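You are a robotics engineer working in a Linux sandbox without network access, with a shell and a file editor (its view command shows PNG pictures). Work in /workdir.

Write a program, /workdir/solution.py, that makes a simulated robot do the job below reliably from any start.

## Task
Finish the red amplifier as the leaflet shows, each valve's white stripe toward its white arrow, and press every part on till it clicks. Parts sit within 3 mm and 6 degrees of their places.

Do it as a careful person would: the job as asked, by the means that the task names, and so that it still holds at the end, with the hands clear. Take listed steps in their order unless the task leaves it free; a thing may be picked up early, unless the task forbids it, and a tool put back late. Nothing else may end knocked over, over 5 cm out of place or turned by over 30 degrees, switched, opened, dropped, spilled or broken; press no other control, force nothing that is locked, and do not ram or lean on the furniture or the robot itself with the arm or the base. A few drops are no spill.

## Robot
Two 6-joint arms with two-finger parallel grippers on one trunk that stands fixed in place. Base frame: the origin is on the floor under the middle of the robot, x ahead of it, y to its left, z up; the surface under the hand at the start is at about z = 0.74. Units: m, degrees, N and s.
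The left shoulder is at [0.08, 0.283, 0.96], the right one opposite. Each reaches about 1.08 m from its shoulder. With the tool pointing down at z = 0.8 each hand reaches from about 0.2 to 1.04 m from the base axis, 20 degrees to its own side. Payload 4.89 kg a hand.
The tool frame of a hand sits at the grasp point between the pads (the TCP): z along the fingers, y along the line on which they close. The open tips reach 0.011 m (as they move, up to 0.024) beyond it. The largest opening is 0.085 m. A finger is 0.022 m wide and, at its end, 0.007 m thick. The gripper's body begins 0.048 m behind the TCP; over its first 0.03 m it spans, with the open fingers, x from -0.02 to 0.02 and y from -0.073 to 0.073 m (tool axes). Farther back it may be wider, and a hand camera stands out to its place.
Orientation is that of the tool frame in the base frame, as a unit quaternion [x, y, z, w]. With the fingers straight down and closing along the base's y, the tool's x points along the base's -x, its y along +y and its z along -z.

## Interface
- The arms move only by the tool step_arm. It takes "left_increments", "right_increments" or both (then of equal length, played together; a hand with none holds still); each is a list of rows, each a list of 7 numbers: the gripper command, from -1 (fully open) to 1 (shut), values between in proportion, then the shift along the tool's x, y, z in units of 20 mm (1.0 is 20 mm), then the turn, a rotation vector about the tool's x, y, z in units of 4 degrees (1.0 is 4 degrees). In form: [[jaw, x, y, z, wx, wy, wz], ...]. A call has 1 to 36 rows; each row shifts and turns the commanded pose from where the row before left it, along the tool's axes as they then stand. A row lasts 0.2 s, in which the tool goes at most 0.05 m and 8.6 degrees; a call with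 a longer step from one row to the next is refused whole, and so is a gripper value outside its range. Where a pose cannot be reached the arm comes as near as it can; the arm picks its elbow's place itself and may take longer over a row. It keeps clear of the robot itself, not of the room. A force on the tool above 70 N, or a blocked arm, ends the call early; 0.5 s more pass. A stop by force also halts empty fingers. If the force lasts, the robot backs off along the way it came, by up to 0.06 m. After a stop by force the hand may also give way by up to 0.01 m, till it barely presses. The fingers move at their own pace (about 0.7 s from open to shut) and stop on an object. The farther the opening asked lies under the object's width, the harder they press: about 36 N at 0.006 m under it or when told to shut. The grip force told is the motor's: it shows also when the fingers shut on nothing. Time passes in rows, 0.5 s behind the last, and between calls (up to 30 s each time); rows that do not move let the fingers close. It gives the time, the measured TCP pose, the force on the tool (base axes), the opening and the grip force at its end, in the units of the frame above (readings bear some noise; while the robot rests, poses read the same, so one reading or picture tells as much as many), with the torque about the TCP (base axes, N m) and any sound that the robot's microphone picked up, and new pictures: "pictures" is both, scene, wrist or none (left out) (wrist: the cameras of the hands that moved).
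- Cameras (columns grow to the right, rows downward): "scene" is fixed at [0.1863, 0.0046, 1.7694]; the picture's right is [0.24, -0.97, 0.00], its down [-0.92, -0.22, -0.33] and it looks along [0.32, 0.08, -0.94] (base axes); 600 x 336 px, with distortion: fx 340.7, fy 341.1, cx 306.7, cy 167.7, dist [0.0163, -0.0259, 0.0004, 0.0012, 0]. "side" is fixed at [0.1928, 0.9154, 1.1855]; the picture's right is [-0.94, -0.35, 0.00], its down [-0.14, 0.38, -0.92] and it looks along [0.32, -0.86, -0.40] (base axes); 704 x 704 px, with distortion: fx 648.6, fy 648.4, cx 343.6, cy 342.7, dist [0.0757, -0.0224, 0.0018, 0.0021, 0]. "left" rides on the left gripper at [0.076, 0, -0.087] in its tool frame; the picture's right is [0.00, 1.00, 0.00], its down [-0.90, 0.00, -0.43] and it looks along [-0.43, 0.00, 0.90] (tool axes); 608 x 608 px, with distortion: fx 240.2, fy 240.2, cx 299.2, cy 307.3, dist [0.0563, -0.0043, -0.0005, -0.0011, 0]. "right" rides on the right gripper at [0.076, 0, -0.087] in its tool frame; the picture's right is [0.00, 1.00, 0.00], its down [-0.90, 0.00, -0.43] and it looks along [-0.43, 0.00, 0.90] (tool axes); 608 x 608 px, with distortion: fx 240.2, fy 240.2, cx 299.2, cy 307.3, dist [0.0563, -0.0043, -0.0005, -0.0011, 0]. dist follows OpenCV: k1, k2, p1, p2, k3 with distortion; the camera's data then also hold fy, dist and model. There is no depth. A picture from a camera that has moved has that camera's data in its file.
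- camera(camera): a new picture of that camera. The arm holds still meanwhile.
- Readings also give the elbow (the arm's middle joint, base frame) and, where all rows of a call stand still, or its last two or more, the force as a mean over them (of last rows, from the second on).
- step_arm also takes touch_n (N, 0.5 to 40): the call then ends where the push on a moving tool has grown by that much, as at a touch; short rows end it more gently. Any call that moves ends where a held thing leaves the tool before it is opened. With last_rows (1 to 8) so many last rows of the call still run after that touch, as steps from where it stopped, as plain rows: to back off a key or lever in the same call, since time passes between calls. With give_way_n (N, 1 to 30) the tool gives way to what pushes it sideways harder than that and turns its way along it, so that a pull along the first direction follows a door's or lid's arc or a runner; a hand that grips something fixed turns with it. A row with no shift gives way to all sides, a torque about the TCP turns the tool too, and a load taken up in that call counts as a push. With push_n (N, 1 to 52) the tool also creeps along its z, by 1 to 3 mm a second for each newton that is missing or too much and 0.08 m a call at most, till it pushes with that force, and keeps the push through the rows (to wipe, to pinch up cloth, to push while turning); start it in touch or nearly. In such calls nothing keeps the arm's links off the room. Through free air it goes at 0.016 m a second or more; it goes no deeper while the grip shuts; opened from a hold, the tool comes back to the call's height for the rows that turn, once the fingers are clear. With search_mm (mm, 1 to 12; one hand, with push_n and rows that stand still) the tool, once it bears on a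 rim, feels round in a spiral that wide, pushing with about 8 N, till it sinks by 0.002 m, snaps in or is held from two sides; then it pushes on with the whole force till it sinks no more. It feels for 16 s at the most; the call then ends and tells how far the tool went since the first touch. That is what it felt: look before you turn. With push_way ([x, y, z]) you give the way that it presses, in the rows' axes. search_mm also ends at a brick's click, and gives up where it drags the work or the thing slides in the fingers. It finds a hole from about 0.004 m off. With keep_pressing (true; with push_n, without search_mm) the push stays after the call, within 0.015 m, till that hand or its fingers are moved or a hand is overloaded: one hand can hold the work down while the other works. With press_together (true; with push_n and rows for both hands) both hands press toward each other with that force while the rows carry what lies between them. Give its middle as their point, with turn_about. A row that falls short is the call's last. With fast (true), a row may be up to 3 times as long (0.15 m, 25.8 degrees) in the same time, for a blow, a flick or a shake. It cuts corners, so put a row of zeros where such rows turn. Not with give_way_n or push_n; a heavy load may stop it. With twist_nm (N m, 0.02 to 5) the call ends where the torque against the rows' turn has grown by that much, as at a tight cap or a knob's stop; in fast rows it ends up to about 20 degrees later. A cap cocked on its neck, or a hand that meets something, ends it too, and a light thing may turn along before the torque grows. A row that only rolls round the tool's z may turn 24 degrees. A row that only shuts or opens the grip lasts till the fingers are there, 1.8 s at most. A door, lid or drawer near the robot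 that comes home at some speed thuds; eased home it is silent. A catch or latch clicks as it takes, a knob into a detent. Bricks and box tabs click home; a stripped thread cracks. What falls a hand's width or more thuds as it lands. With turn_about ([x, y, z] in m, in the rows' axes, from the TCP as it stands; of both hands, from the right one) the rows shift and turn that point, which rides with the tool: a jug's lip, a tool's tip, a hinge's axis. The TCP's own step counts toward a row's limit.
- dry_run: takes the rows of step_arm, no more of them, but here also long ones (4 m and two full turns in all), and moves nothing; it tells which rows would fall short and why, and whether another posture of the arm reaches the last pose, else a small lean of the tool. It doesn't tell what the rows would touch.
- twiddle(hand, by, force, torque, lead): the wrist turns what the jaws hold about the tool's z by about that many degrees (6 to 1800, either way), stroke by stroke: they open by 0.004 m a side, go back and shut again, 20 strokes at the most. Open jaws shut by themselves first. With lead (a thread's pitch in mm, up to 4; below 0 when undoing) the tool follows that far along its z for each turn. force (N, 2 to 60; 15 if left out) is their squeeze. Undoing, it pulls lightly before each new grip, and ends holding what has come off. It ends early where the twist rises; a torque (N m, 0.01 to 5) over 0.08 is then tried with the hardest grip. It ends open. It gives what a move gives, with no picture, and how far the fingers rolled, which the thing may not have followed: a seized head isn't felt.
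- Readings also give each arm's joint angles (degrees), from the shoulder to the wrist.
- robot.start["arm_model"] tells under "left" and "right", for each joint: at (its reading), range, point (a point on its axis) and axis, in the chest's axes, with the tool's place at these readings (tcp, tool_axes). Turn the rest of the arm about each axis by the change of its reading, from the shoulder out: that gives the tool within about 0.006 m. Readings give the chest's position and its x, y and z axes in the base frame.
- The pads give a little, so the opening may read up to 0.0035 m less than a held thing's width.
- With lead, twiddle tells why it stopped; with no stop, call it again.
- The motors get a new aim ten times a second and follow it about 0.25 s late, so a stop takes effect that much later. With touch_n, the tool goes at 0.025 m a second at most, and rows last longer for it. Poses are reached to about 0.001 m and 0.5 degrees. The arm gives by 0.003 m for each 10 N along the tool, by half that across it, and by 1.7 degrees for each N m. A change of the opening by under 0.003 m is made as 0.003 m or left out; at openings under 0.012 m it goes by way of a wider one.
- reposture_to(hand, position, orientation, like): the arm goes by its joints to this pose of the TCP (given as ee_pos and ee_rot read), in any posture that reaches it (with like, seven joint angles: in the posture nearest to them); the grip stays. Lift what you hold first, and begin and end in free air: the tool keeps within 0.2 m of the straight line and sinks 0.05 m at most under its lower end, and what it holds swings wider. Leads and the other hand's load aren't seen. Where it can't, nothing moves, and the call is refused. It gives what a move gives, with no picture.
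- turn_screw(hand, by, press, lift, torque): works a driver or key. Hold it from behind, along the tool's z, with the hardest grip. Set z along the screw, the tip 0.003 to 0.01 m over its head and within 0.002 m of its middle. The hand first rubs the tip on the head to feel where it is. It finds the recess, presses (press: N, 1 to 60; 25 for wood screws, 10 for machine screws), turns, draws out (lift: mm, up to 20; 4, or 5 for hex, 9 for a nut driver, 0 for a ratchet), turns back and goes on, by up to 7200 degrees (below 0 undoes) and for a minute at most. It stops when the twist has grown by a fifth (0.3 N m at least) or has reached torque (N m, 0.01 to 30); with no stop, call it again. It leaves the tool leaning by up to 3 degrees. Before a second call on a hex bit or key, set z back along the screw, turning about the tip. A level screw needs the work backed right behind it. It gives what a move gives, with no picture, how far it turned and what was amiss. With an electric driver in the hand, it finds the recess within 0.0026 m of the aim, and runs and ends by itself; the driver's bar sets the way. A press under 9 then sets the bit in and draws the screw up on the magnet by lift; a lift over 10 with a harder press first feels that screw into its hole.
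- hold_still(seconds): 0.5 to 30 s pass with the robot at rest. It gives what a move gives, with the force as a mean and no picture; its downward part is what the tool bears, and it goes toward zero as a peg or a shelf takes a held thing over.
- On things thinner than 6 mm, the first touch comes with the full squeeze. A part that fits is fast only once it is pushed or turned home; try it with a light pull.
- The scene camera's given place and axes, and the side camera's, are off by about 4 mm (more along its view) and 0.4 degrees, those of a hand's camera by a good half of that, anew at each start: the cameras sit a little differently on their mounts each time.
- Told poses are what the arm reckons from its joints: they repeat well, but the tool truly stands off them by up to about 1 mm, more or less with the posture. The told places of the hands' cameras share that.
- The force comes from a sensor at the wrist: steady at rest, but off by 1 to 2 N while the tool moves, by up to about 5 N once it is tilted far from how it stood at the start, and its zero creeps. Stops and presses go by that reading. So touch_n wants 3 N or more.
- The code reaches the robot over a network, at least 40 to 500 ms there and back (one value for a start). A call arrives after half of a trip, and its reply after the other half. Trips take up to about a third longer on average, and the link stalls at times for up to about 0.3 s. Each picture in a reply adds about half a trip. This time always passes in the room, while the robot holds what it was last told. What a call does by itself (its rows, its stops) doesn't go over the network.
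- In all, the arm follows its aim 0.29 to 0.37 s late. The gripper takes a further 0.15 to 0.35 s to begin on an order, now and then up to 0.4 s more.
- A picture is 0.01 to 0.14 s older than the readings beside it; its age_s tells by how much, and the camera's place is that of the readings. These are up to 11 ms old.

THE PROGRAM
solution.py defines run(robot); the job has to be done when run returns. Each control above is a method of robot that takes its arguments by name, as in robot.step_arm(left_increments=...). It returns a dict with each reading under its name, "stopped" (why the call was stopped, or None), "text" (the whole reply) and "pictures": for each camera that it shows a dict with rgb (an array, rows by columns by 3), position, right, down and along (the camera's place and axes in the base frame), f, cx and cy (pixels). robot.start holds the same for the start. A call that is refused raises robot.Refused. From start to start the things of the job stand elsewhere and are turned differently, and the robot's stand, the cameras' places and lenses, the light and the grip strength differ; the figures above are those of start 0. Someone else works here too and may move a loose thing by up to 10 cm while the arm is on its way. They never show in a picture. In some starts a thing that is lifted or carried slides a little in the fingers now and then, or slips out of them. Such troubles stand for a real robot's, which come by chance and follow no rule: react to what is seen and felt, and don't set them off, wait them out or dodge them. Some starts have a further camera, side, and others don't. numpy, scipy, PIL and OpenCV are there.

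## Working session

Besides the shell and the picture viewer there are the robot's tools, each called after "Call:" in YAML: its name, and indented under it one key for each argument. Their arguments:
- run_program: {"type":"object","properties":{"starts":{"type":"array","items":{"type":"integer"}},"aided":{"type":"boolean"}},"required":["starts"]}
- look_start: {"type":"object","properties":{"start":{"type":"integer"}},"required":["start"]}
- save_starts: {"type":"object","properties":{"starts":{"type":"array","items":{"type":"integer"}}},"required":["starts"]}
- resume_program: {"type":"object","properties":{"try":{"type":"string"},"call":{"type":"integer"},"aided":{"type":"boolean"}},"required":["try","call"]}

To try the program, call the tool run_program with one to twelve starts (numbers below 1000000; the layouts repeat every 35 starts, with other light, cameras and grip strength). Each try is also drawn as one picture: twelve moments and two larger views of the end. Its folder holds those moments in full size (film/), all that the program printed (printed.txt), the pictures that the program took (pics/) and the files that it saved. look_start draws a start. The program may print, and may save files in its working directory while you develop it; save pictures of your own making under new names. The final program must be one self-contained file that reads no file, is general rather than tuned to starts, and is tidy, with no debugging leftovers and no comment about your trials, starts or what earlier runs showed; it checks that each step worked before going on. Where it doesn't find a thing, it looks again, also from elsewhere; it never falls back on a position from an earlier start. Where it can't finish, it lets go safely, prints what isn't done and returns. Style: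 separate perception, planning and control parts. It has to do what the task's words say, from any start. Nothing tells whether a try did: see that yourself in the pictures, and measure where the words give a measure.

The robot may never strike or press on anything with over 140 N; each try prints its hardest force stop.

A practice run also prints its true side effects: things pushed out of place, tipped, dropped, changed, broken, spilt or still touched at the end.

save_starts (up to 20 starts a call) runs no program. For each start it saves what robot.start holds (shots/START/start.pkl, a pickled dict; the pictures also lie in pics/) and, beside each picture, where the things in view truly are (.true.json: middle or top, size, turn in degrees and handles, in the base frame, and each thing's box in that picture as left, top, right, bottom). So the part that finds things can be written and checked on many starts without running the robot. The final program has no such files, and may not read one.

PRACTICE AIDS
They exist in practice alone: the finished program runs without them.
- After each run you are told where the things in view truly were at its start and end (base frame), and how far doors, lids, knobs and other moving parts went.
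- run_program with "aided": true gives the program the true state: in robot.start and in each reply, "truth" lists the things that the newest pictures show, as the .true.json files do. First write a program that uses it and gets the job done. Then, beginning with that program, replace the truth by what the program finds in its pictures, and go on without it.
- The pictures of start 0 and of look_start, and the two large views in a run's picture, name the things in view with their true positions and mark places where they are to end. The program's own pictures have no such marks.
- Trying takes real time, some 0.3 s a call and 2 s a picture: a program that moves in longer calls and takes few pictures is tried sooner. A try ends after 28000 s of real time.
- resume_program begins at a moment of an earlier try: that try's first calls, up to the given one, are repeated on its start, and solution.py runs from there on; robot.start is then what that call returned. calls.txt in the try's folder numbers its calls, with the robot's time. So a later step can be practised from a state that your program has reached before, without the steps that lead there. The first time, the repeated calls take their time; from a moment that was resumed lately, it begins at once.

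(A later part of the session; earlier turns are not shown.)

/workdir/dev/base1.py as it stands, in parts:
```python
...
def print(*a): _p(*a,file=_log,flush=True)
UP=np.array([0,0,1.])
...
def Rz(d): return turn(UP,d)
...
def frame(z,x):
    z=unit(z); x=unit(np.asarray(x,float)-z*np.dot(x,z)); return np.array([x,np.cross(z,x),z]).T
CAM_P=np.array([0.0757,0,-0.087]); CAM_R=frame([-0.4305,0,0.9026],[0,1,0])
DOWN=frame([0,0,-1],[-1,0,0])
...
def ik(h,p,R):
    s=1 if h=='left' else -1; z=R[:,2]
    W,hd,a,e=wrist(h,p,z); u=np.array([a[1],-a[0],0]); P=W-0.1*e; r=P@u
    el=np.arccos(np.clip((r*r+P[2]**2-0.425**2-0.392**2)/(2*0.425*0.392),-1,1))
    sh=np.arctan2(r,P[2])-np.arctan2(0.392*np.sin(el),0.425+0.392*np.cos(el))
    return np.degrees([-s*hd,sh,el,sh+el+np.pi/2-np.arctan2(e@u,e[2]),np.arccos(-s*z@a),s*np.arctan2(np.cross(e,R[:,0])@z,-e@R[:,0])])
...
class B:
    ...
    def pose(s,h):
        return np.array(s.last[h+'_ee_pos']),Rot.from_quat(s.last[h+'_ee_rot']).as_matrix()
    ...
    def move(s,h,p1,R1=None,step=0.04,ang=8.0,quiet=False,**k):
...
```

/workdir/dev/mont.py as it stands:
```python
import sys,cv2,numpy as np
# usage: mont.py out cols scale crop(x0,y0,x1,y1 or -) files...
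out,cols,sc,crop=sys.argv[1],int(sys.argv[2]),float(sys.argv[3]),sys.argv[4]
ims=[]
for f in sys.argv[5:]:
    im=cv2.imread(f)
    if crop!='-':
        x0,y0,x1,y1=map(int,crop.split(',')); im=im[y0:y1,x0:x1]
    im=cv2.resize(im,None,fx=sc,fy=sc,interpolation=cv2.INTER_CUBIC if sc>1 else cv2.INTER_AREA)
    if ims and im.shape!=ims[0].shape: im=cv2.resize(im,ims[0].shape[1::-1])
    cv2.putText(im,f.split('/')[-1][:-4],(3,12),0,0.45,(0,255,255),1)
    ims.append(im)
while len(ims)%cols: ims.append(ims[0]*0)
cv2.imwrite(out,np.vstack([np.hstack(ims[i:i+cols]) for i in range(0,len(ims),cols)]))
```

View /tmp/m.png

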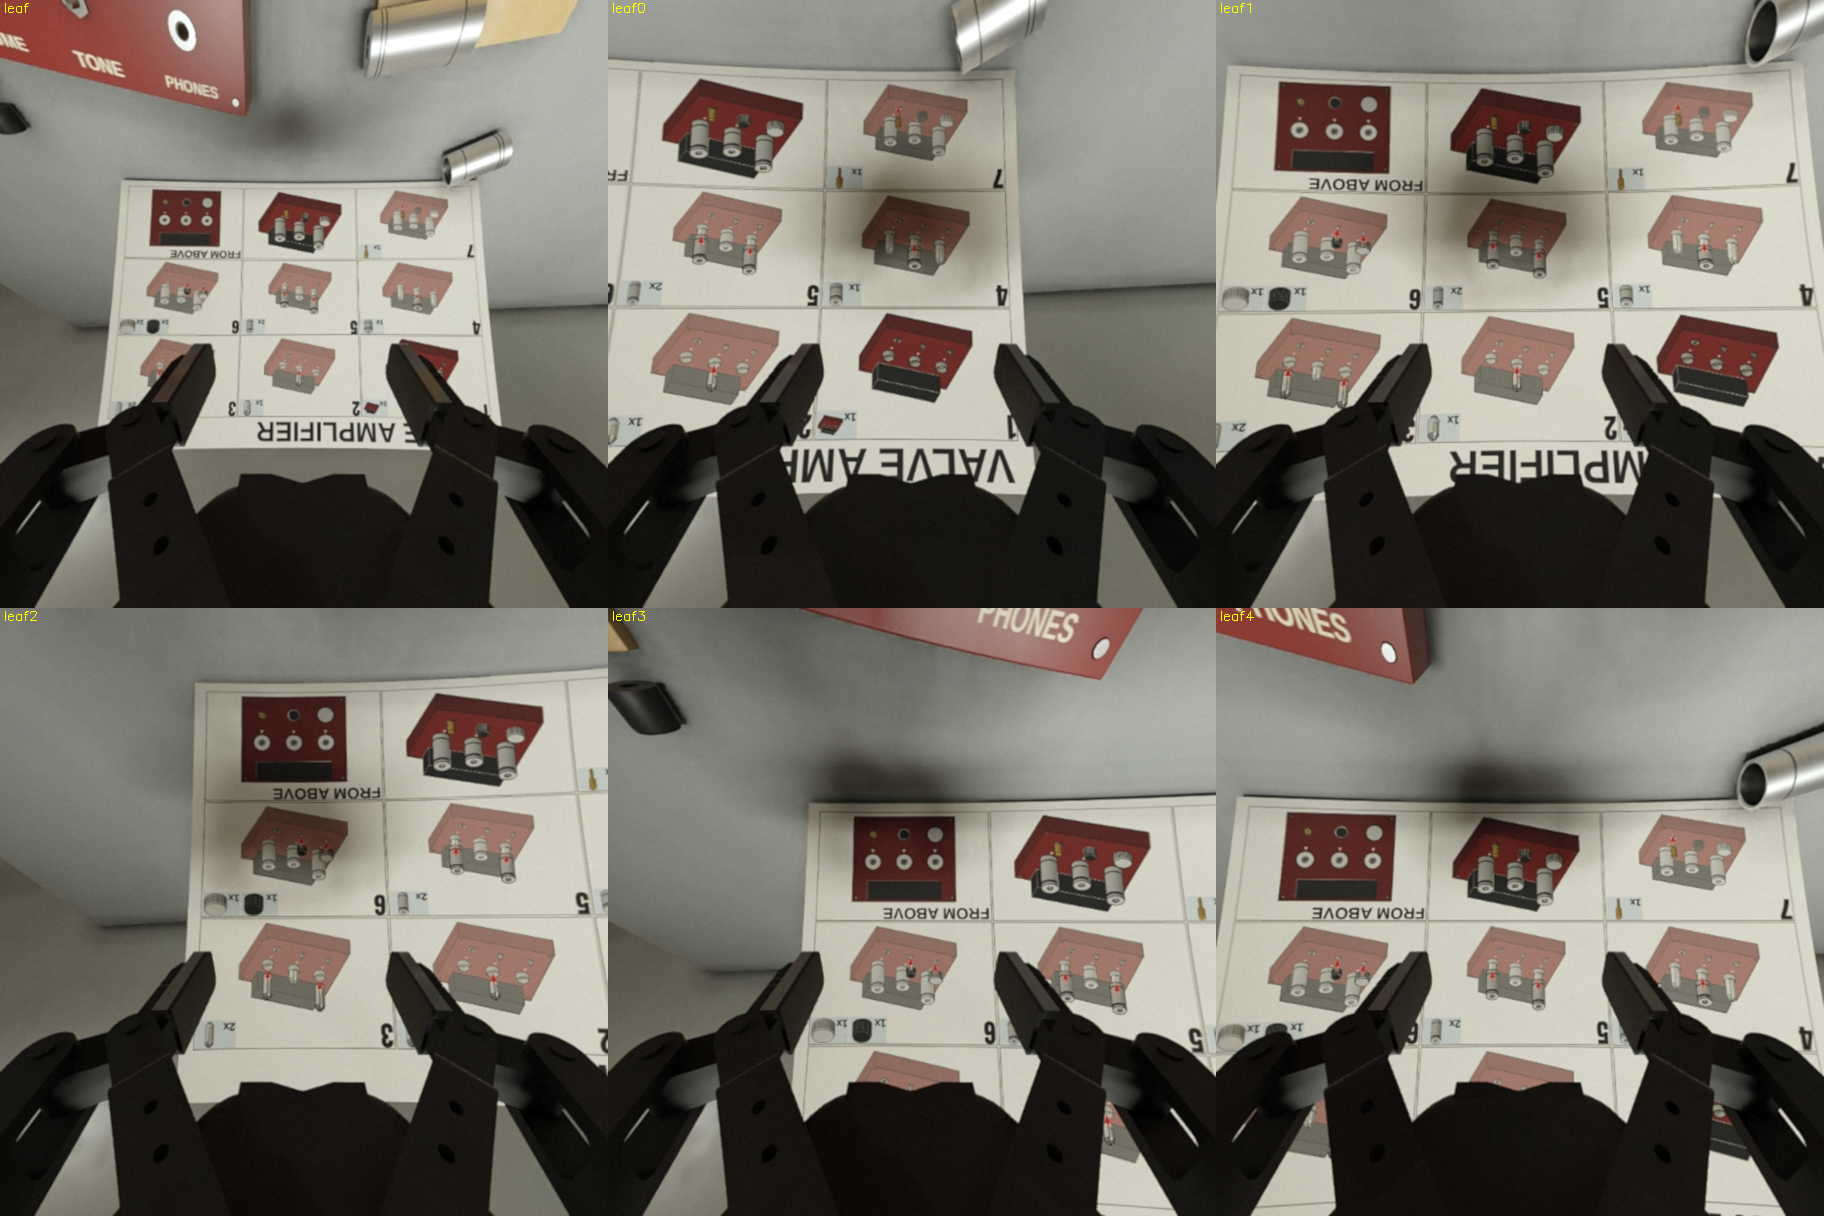

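```bash
cd /workdir; df -h . | tail -1; du -sh runs shots; cat runs/013_start0/pics/009_left.json; cat > dev/d1.py <<'E'
def run(robot):
    b=B(robot); meta=[]; T={}
    def upd(tr):
        seen={}
        for t in tr or []: seen.setdefault(t['name'],[]).append(t)
        for k,v in seen.items():
            if len(v)>=len(T.get(k,[])): T[k]=v
    upd(robot.start.get('truth'))
    def shot(h,name):
        r=robot.camera(camera=h); p=dict(r['pictures'][h]); p.pop('rgb'); upd(r.get('truth'))
        meta.append(dict(name=name,hand=h,cam=p,truth=r.get('truth'),pose=b.pose(h),cmd=b.cmd[h],t=r.get('time_s')))
    def clear(h,p,R):
        if 'amplifier leaflet' not in T: return True
        L=T['amplifier leaflet'][0]; Rl=Rz(L['yaw']); c=np.array(L['centre'])
        pts=[([0,s*0.05,0],0.025) for s in(-1,1)]+[([0,s*0.06,-0.05],0.035) for s in(-1,1)]+[([0.08,0,-0.1],0.04),([0,0,-0.13],0.055),([0,0,-0.2],0.07)]
        for q,r in pts:
            w=p+R@np.array(q); l=Rl.T@(w-c)
            if abs(l[0])<0.21+r and w[2]<1.005+r and l[1]>-0.1+(w[2]-0.74)*0.5-r*1.2 and l[1]<0.1+r: return False
        return True
    def ok(h,p,R):
        q=ik(h,p,R); return 8<q[2]<150 and abs(q[5])<172 and 15<q[4]<165
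    def view(h,name,target,dist,az=0,lean=0,roll=0):
        d=Rz(az)@np.array([np.sin(np.radians(lean)),0,np.cos(np.radians(lean))])
        R=frame(-d,Rz(roll)@[-1,0,0])
        for extra in np.arange(0,0.2,0.02):
            p=np.asarray(target)+d*(dist+extra)-R@CAM_P
            if clear(h,p,R) and ok(h,p,R): break
        else: print('skip',name); return
        p0,R0=b.cmd[h]
        if not all(clear(h,p0+t*(p-p0),R if t>.5 else R0) for t in np.linspace(0,1,10)):
            b.move(h,[p0[0],p0[1],1.08],quiet=True); b.move(h,[p[0],p[1],1.08],R,quiet=True)
        b.move(h,p,R,step=0.048,ang=8.4); shot(h,name)
    def park(h):
        p,R=b.cmd[h]; b.move(h,[p[0],p[1],max(p[2],1.0)],quiet=True)
        b.move(h,[0.42,0.48 if h=='left' else -0.48,1.08],DOWN,step=0.048)
    for h,s in(('left',1),('right',-1)):
        for i,(x,y) in enumerate([(0.68,0.2),(0.47,0.25)]):
            b.move(h,[x,s*y,1.10],DOWN,step=0.048); shot(h,f'high{i}')
    park('right')
    A=T['headphone amplifier'][0]; ac=np.array(A['centre'])+Rz(A['yaw'])@[0,-0.02,0]
    def calib(h):
        for i,r in enumerate((0,90,-90)):
            R=frame(-UP,Rz(r)@[-1,0,0]); p=ac+UP*0.11
            while not clear(h,p,R): p=p+UP*0.02
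            p=p-R[:,0]*0.03
            b.move(h,p,R,step=0.048,ang=8.4); shot(h,f'amp{i}')
    def close(h,names):
        parts=[(n,i,t) for n in names for i,t in enumerate(T.get(n,[]))]
        while parts:
            parts.sort(key=lambda q:np.linalg.norm(np.array(q[2]['centre'])-b.cmd[h][0])); n,i,t=parts.pop(0)
            c=np.array(t['centre']); c[2]=0.765
            for j,az in enumerate((120,-120)): view(h,f'close|{n}|{i}|{j}',c,0.2,az,22)
    calib('left')
    vb=np.array(T['valve board'][0]['centre'])
    for i,(dx,az,lean) in enumerate([(-0.06,-90,15),(0.06,-90,15),(0.06,90,15),(-0.06,90,15)]): view('left',f'mid{i}',vb+[dx,0,0],0.3,az,lean)
    close('left',['short valve','tall valve','short valve shield','tall valve shield'])
    park('left')
    b.move('right',[ac[0],ac[1]-0.1,1.05],DOWN,step=0.048)
    calib('right')
    kb=np.array(T['knob board'][0]['centre'])
    for i,az in enumerate((90,-90)): view('right',f'mid{i}',kb,0.3,az,15)
    close('right',['volume knob','tone knob','jack adapter'])
    pickle.dump(dict(meta=meta,start_truth=robot.start.get('truth')),open('meta.pkl','wb'))
E
cat dev/base1.py dev/d1.py > solution.py
```

```text
/dev/vda        252G  1.9G   80G   3% /
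276M	runs
212M	shots
{"position": [0.4503, 0.1589, 1.005], "right": [-1.0, -0.0037, 0.0012], "down": [-0.0016, 0.0965, -0.9954], "along": [0.0037, -0.9954, -0.0965], "f": 240.2, "cx": 299.2, "cy": 307.3, "fy": 240.2, "dist": [0.0563, -0.0043, -0.0005, -0.0011, 0], "model": "radial", "age_s": 0.031}
```

Call:
run_program:
  starts: [106,107]
  aided: true

```text
start 106: the program ran to its end; ended at 101 s after 73 calls; force stops 0; side effects: none; picture: runs/014_start106/film.png
truly, at the start (base frame, m): headphone amplifier middle [0.36, -0.032, 0.784], turned -4.0 degrees; short valve middle [0.285, 0.214, 0.75], turned -94.0 degrees; tall valve middle [0.527, 0.204, 0.75], turned 6.0 degrees; tall valve middle [0.404, 0.29, 0.75], turned 81.0 degrees; short valve shield middle [0.474, 0.289, 0.765], turned 59.0 degrees; tall valve shield middle [0.257, 0.144, 0.756], turned 167.0 degrees; tall valve shield middle [0.405, 0.242, 0.77], turned 31.0 degrees; volume knob middle [0.475, -0.202, 0.759], turned 77.0 degrees; tone knob middle [0.361, -0.328, 0.749], turned -53.0 degrees; jack adapter middle [0.489, -0.253, 0.779], turned -90.0 degrees; amplifier leaflet middle [0.706, -0.051, 0.873], turned -77.0 degrees; knob board middle [0.419, -0.254, 0.761], turned -90.0 degrees; recorder case middle [0.485, 0.56, 0.749], turned -90.0 degrees
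truly, at the end (base frame, m): headphone amplifier middle [0.36, -0.032, 0.784], turned -4.0 degrees; short valve middle [0.285, 0.214, 0.75], turned -94.0 degrees; tall valve middle [0.527, 0.204, 0.75], turned 6.0 degrees; tall valve middle [0.404, 0.29, 0.75], turned 81.0 degrees; short valve shield middle [0.474, 0.289, 0.765], turned 59.0 degrees; tall valve shield middle [0.257, 0.144, 0.756], turned 167.0 degrees; tall valve shield middle [0.405, 0.242, 0.77], turned 31.0 degrees; volume knob middle [0.475, -0.202, 0.759], turned 77.0 degrees; tone knob middle [0.361, -0.328, 0.749], turned -53.0 degrees; jack adapter middle [0.489, -0.253, 0.779], turned -90.0 degrees; knob board middle [0.419, -0.254, 0.761], turned -90.0 degrees; recorder foot joint middle [0.33, 0.48, 0.762], turned -90.0 degrees; recorder head joint middle [0.33, 0.597, 0.763], turned -90.0 degrees; recorder case middle [0.485, 0.56, 0.749], turned -90.0 degrees; recorder middle joint middle [0.267, 0.555, 0.76], turned -90.0 degrees; recorder rest middle [0.3, 0.555, 0.746], turned -90.0 degrees

start 107: the program ran to its end; ended at 103 s after 73 calls; force stops 0; side effects: none; picture: runs/014_start107/film.png
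truly, at the start (base frame, m): headphone amplifier middle [0.398, -0.024, 0.784], turned 27.0 degrees; short valve middle [0.492, 0.293, 0.75], turned 65.0 degrees; tall valve middle [0.391, 0.294, 0.75], turned 171.0 degrees; tall valve middle [0.525, 0.24, 0.782], turned -90.0 degrees; short valve shield middle [0.256, 0.243, 0.756], turned 17.0 degrees; tall valve shield middle [0.46, 0.227, 0.77], turned 54.0 degrees; tall valve shield middle [0.544, 0.194, 0.77], turned 175.0 degrees; volume knob middle [0.365, -0.255, 0.759], turned -89.0 degrees; tone knob middle [0.326, -0.324, 0.752], turned -67.0 degrees; jack adapter middle [0.524, -0.277, 0.779], turned -95.0 degrees; amplifier leaflet middle [0.759, -0.027, 0.873], turned -101.0 degrees; knob board middle [0.454, -0.272, 0.761], turned -95.0 degrees; valve board middle [0.455, 0.205, 0.747], turned -90.0 degrees; recorder case middle [0.535, 0.56, 0.749], turned -90.0 degrees; recorder foot joint middle [0.38, 0.48, 0.762], turned -90.0 degrees
truly, at the end (base frame, m): headphone amplifier middle [0.398, -0.024, 0.784], turned 27.0 degrees; short valve middle [0.492, 0.293, 0.75], turned 65.0 degrees; tall valve middle [0.391, 0.294, 0.75], turned 171.0 degrees; tall valve middle [0.525, 0.24, 0.782], turned -90.0 degrees; short valve shield middle [0.256, 0.243, 0.756], turned 17.0 degrees; tall valve shield middle [0.46, 0.227, 0.77], turned 54.0 degrees; tall valve shield middle [0.544, 0.194, 0.77], turned 175.0 degrees; volume knob middle [0.365, -0.255, 0.759], turned -89.0 degrees; tone knob middle [0.326, -0.324, 0.752], turned -67.0 degrees; jack adapter middle [0.524, -0.277, 0.779], turned -95.0 degrees; knob board middle [0.454, -0.272, 0.761], turned -95.0 degrees; recorder foot joint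 middle [0.38, 0.48, 0.762], turned -90.0 degrees; recorder head joint middle [0.38, 0.597, 0.763], turned -90.0 degrees; recorder middle joint middle [0.317, 0.555, 0.76], turned -90.0 degrees; recorder rest middle [0.35, 0.555, 0.746], turned -90.0 degrees; recorder case middle [0.535, 0.56, 0.749], turned -90.0 degrees
```

```bash
cd /workdir; ls runs | tail -3; cat runs/*start106/log.txt | cut -c1-150; tail -1 runs/*start106/calls.txt; ls runs/*start106/pics | tr '\n' ' '
```

```text
013_start0
014_start106
014_start107
move left [0.68 0.2  1.1 ] err [-0.5  0.6  0.1] [ 0.11  0.11 -0.23] [-0.   0.1 -0.   0.  -0.   0.1] q6 8 
move left [0.47 0.25 1.1 ] err [ 1.1 -0.1 -0.1] [0.11 0.11 0.34] [-0.  0.  0.  0. -0.  0.] q6 5 
move right [ 0.68 -0.2   1.1 ] err [-0.2  0.7  0.6] [-0.23  0.11  0.  ] [ 0.1 -0.1  0.   0.1 -0.   0.1] q6 8 
move right [ 0.47 -0.25  1.1 ] err [-0.2  0.  -0.4] [-0.23 -0.23  0.  ] [ 0.  -0.1  0.1  0.1 -0.   0. ] q6 5 
move right [ 0.42 -0.48  1.08] err [0.4 0.7 0.1] [-0.34  0.11 -0.23] [ 0.1 -0.  -0.   0.1  0.1  0.2] q6 -31 
move left [ 0.3886 -0.052   0.894 ] err [-0.7 -0.2  0.4] [-0.46  0.34  0.11] [-0.   0.  -0.1 -0.1  0.   0.1] q6 42 
move left [ 0.3586 -0.022   0.894 ] err [ 0.9 -0.   0.1] [0.   0.16 0.16] [-0.  -0.   0.1  0.2 -0.  -0.1] q6 131 
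move left [ 0.3586 -0.082   0.894 ] err [ 0.1 -0.4  0.4] [0.24 0.08 0.08] [-0.  -0.  -0.1 -0.1 -0.1 -0. ] q6 -44 
move left [0.4207 0.1499 0.9527] err [ 0.7 -0.2  0.3] [0.07 0.1  0.13] [-0.   0.1 -0.  -0.1 -0.  -0. ] q6 28 
move left [0.5407 0.1499 0.9527] err [-0.4 -0.3 -0.1] [-0.06 -0.13  0.1 ] [ 0. -0.  0.  0.  0. -0.] q6 22 
move left [0.5407 0.2601 0.9527] err [ 0.5 -0.4  0.3] [ 0.06 -0.21  0.14] [-0.  -0.   0.   0.  -0.   0.1] q6 -5 
move left [0.4207 0.2601 0.9527] err [-0.2 -0.6 -0.5] [ 0.06 -0.33  0.16] [ 0.  -0.1 -0.  -0.1 -0.  -0.1] q6 -6 
move left [0.4582 0.2833 0.8832] err [-0.2 -0.6  0.1] [-0.21  0.19 -0.04] [ 0.  -0.  -0.   0.1  0.   0. ] q6 -10 
move left [0.4582 0.2007 0.8832] err [-0.2 -0.9 -0.4] [-0.16 -0.13 -0.1 ] [ 0.  -0.   0.  -0.   0.   0.1] q6 21 
move left [0.5272 0.3303 0.8832] err [ 0.2 -0.1  0.3] [ 0.14 -0.17 -0.13] [ 0.   0.  -0.1 -0.   0.  -0.1] q6 -14 
move left [0.5272 0.2477 0.8832] err [ 0.  -1.3  0. ] [-0.02 -0.06  0.14] [ 0.1  0.   0.   0.1 -0.   0. ] q6 12 
move left [0.5802 0.2453 0.8832] err [ 0.1 -0.1  0.2] [-0.33  0.19 -0.03] [-0.   0.  -0.  -0.1  0.1 -0. ] q6 -1 
move left [0.5802 0.1627 0.8832] err [ 0.3 -0.5  0.3] [-0.14  0.19  0.07] [ 0.   0.   0.  -0.1  0.  -0. ] q6 19 
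move left [0.4572 0.3313 0.8832] err [-0.1 -0.7 -0.2] [ 0.14 -0.39 -0.09] [ 0.  -0.1  0.1  0.1 -0.1  0.1] q6 -18 
move left [0.4572 0.2487 0.8832] err [ 0.1  0.2 -0.7] [-0.06 -0.   -0.2 ] [-0.  0.  0.  0. -0. -0.] q6 14 
move left [0.327  0.2748 0.9388] err [ 0.1 -0.5 -0.4] [ 0.05 -0.24  0.12] [ 0.2  0.1 -0.   0.1  0.1  0.2] q6 -16 
move left [0.3382 0.1727 0.8832] err [ 0.5 -0.5 -0.3] [-0.02  0.22 -0.05] [-0.   0.1 -0.1 -0.1  0.   0. ] q6 33 
move left [0.2952 0.2113 0.9573] err [-0.5  0.  -0.7] [ 0.16 -0.13  0.1 ] [-0.  -0.   0.1  0.  -0.  -0.2] q6 3 
move left [0.3102 0.1027 0.8832] err [-0.1 -0.2 -0.6] [0.11 0.06 0.15] [ 0.   0.  -0.1  0.  -0.  -0.1] q6 44 
move left [0.42 0.48 1.08] err [ 0.2  0.5 -0.5] [ 0.   -0.11  0.  ] [ 0.  -0.   0.1  0.1  0.   0. ] q6 -31 
move right [ 0.3586 -0.152   1.05  ] err [-0.   0.8 -0.3] [ 0.34 -0.23  0.11] [ 0.1  0.  -0.   0.   0.1  0.2] q6 22 
move right [ 0.3886 -0.052   0.894 ] err [-0.   0.1  0.3] [0.23 0.46 0.11] [-0.   0.  -0.  -0.1 -0.1 -0. ] q6 32 
move right [ 0.3586 -0.022   0.894 ] err [0.8 0.3 0.3] [ 0.    0.   -0.16] [-0.   0.1 -0.  -0.1  0.   0. ] q6 -52 
move right [ 0.3586 -0.082   0.894 ] err [0.4 0.3 0. ] [ 0.   -0.16  0.16] [ 0.  -0.  -0.1 -0.1  0.   0.1] q6 121 
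move right [ 0.4947 -0.1989  0.9667] err [ 0.4  0.1 -0. ] [-0.07 -0.   -0.  ] [-0.1  0.   0.  -0.  -0.   0. ] q6 19 
move right [ 0.4947 -0.3091  0.9667] err [0.2 0.4 0.1] [-0.06 -0.21 -0.14] [-0.1 -0.   0.  -0.   0.  -0.1] q6 -12 
move right [ 0.5422 -0.2117  0.8832] err [ 0.   0.6 -0.1] [ 0.14 -0.17 -0.13] [-0.   0.   0.1  0.1 -0.1 -0. ] q6 16 
move right [ 0.5422 -0.2943  0.8832] err [ 0.7 -0.1 -0.5] [-0.04 -0.15  0.01] [-0.   0.1 -0.1 -0.1  0.   0. ] q6 -8 
move right [ 0.5282 -0.1607  0.8832] err [1.  0.9 0. ] [ 0.02 -0.06 -0.14] [ 0.  -0.  -0.1 -0.1  0.   0. ] q6 22 
move right [ 0.5282 -0.2433  0.8832] err [ 0.3  1.  -0.4] [-0.    0.07  0.16] [ 0.   0.   0.1  0.  -0.1  0. ] q6 -1 
move right [ 0.4142 -0.2867  0.8832] err [0.5 0.3 0.4] [-0.21 -0.26  0.04] [ 0. -0.  0.  0. -0. -0.] q6 10 
move right [ 0.4142 -0.3693  0.8832] err [0.2 0.8 0.4] [-0.06 -0.   -0.2 ] [-0.  -0.  -0.  -0.1 -0.  -0. ] q6 -29 
73 101.1 s camera
000_left.json 000_left.png 000_right.json 000_right.png 000_scene.json 000_scene.png 000_side.json 000_side.png 002_left.json 002_left.png 005_left.json 005_left.png 007_right.json 007_right.png 009_right.json 009_right.png 014_left.json 014_left.png 017_left.json 017_left.png 020_left.json 020_left.png 022_left.json 022_left.png 025_left.json 025_left.png 027_left.json 027_left.png 029_left.json 029_left.png 032_left.json 032_left.png 034_left.json 034_left.png 036_left.json 036_left.png 039_left.json 039_left.png 041_left.json 041_left.png 043_left.json 043_left.png 046_left.json 046_left.png 048_left.json 048_left.png 050_left.json 050_left.png 053_left.json 053_left.png 055_left.json 055_left.png 057_left.json 057_left.png 064_right.json 064_right.png 067_right.json 067_right.png 070_right.json 070_right.png 072_right.json 072_right.png 075_right.json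 075_right.png 077_right.json 077_right.png 079_right.json 079_right.png 082_right.json 082_right.png 084_right.json 084_right.png 086_right.json 086_right.png 089_right.json 089_right.png 
```

```bash
cd /workdir; python3 dev/mont.py /tmp/m.png 4 0.8 0,0,608,440 runs/014_start107/pics/0{02,05,07,09,14,17,20,22,25,27,29,32,34,36,39,41}_*.png 2>&1 | tail -1; ls runs/014_start107/pics/*.png | xargs -n1 basename | tr '\n' ' '
```

```text
TypeError: 'NoneType' object is not subscriptable
000_left.png 000_right.png 000_scene.png 000_side.png 002_left.png 004_left.png 007_right.png 009_right.png 014_left.png 017_left.png 020_left.png 022_left.png 025_left.png 027_left.png 029_left.png 032_left.png 034_left.png 036_left.png 039_left.png 041_left.png 043_left.png 046_left.png 048_left.png 051_left.png 053_left.png 056_left.png 058_left.png 064_right.png 067_right.png 070_right.png 072_right.png 075_right.png 077_right.png 079_right.png 082_right.png 084_right.png 087_right.png 089_right.png 
```

```bash
cd /workdir; python3 dev/mont.py /tmp/m.png 4 0.8 0,0,608,440 $(ls runs/014_start107/pics/*.png | sed -n 5,24p)
```

```text
(no output)
```

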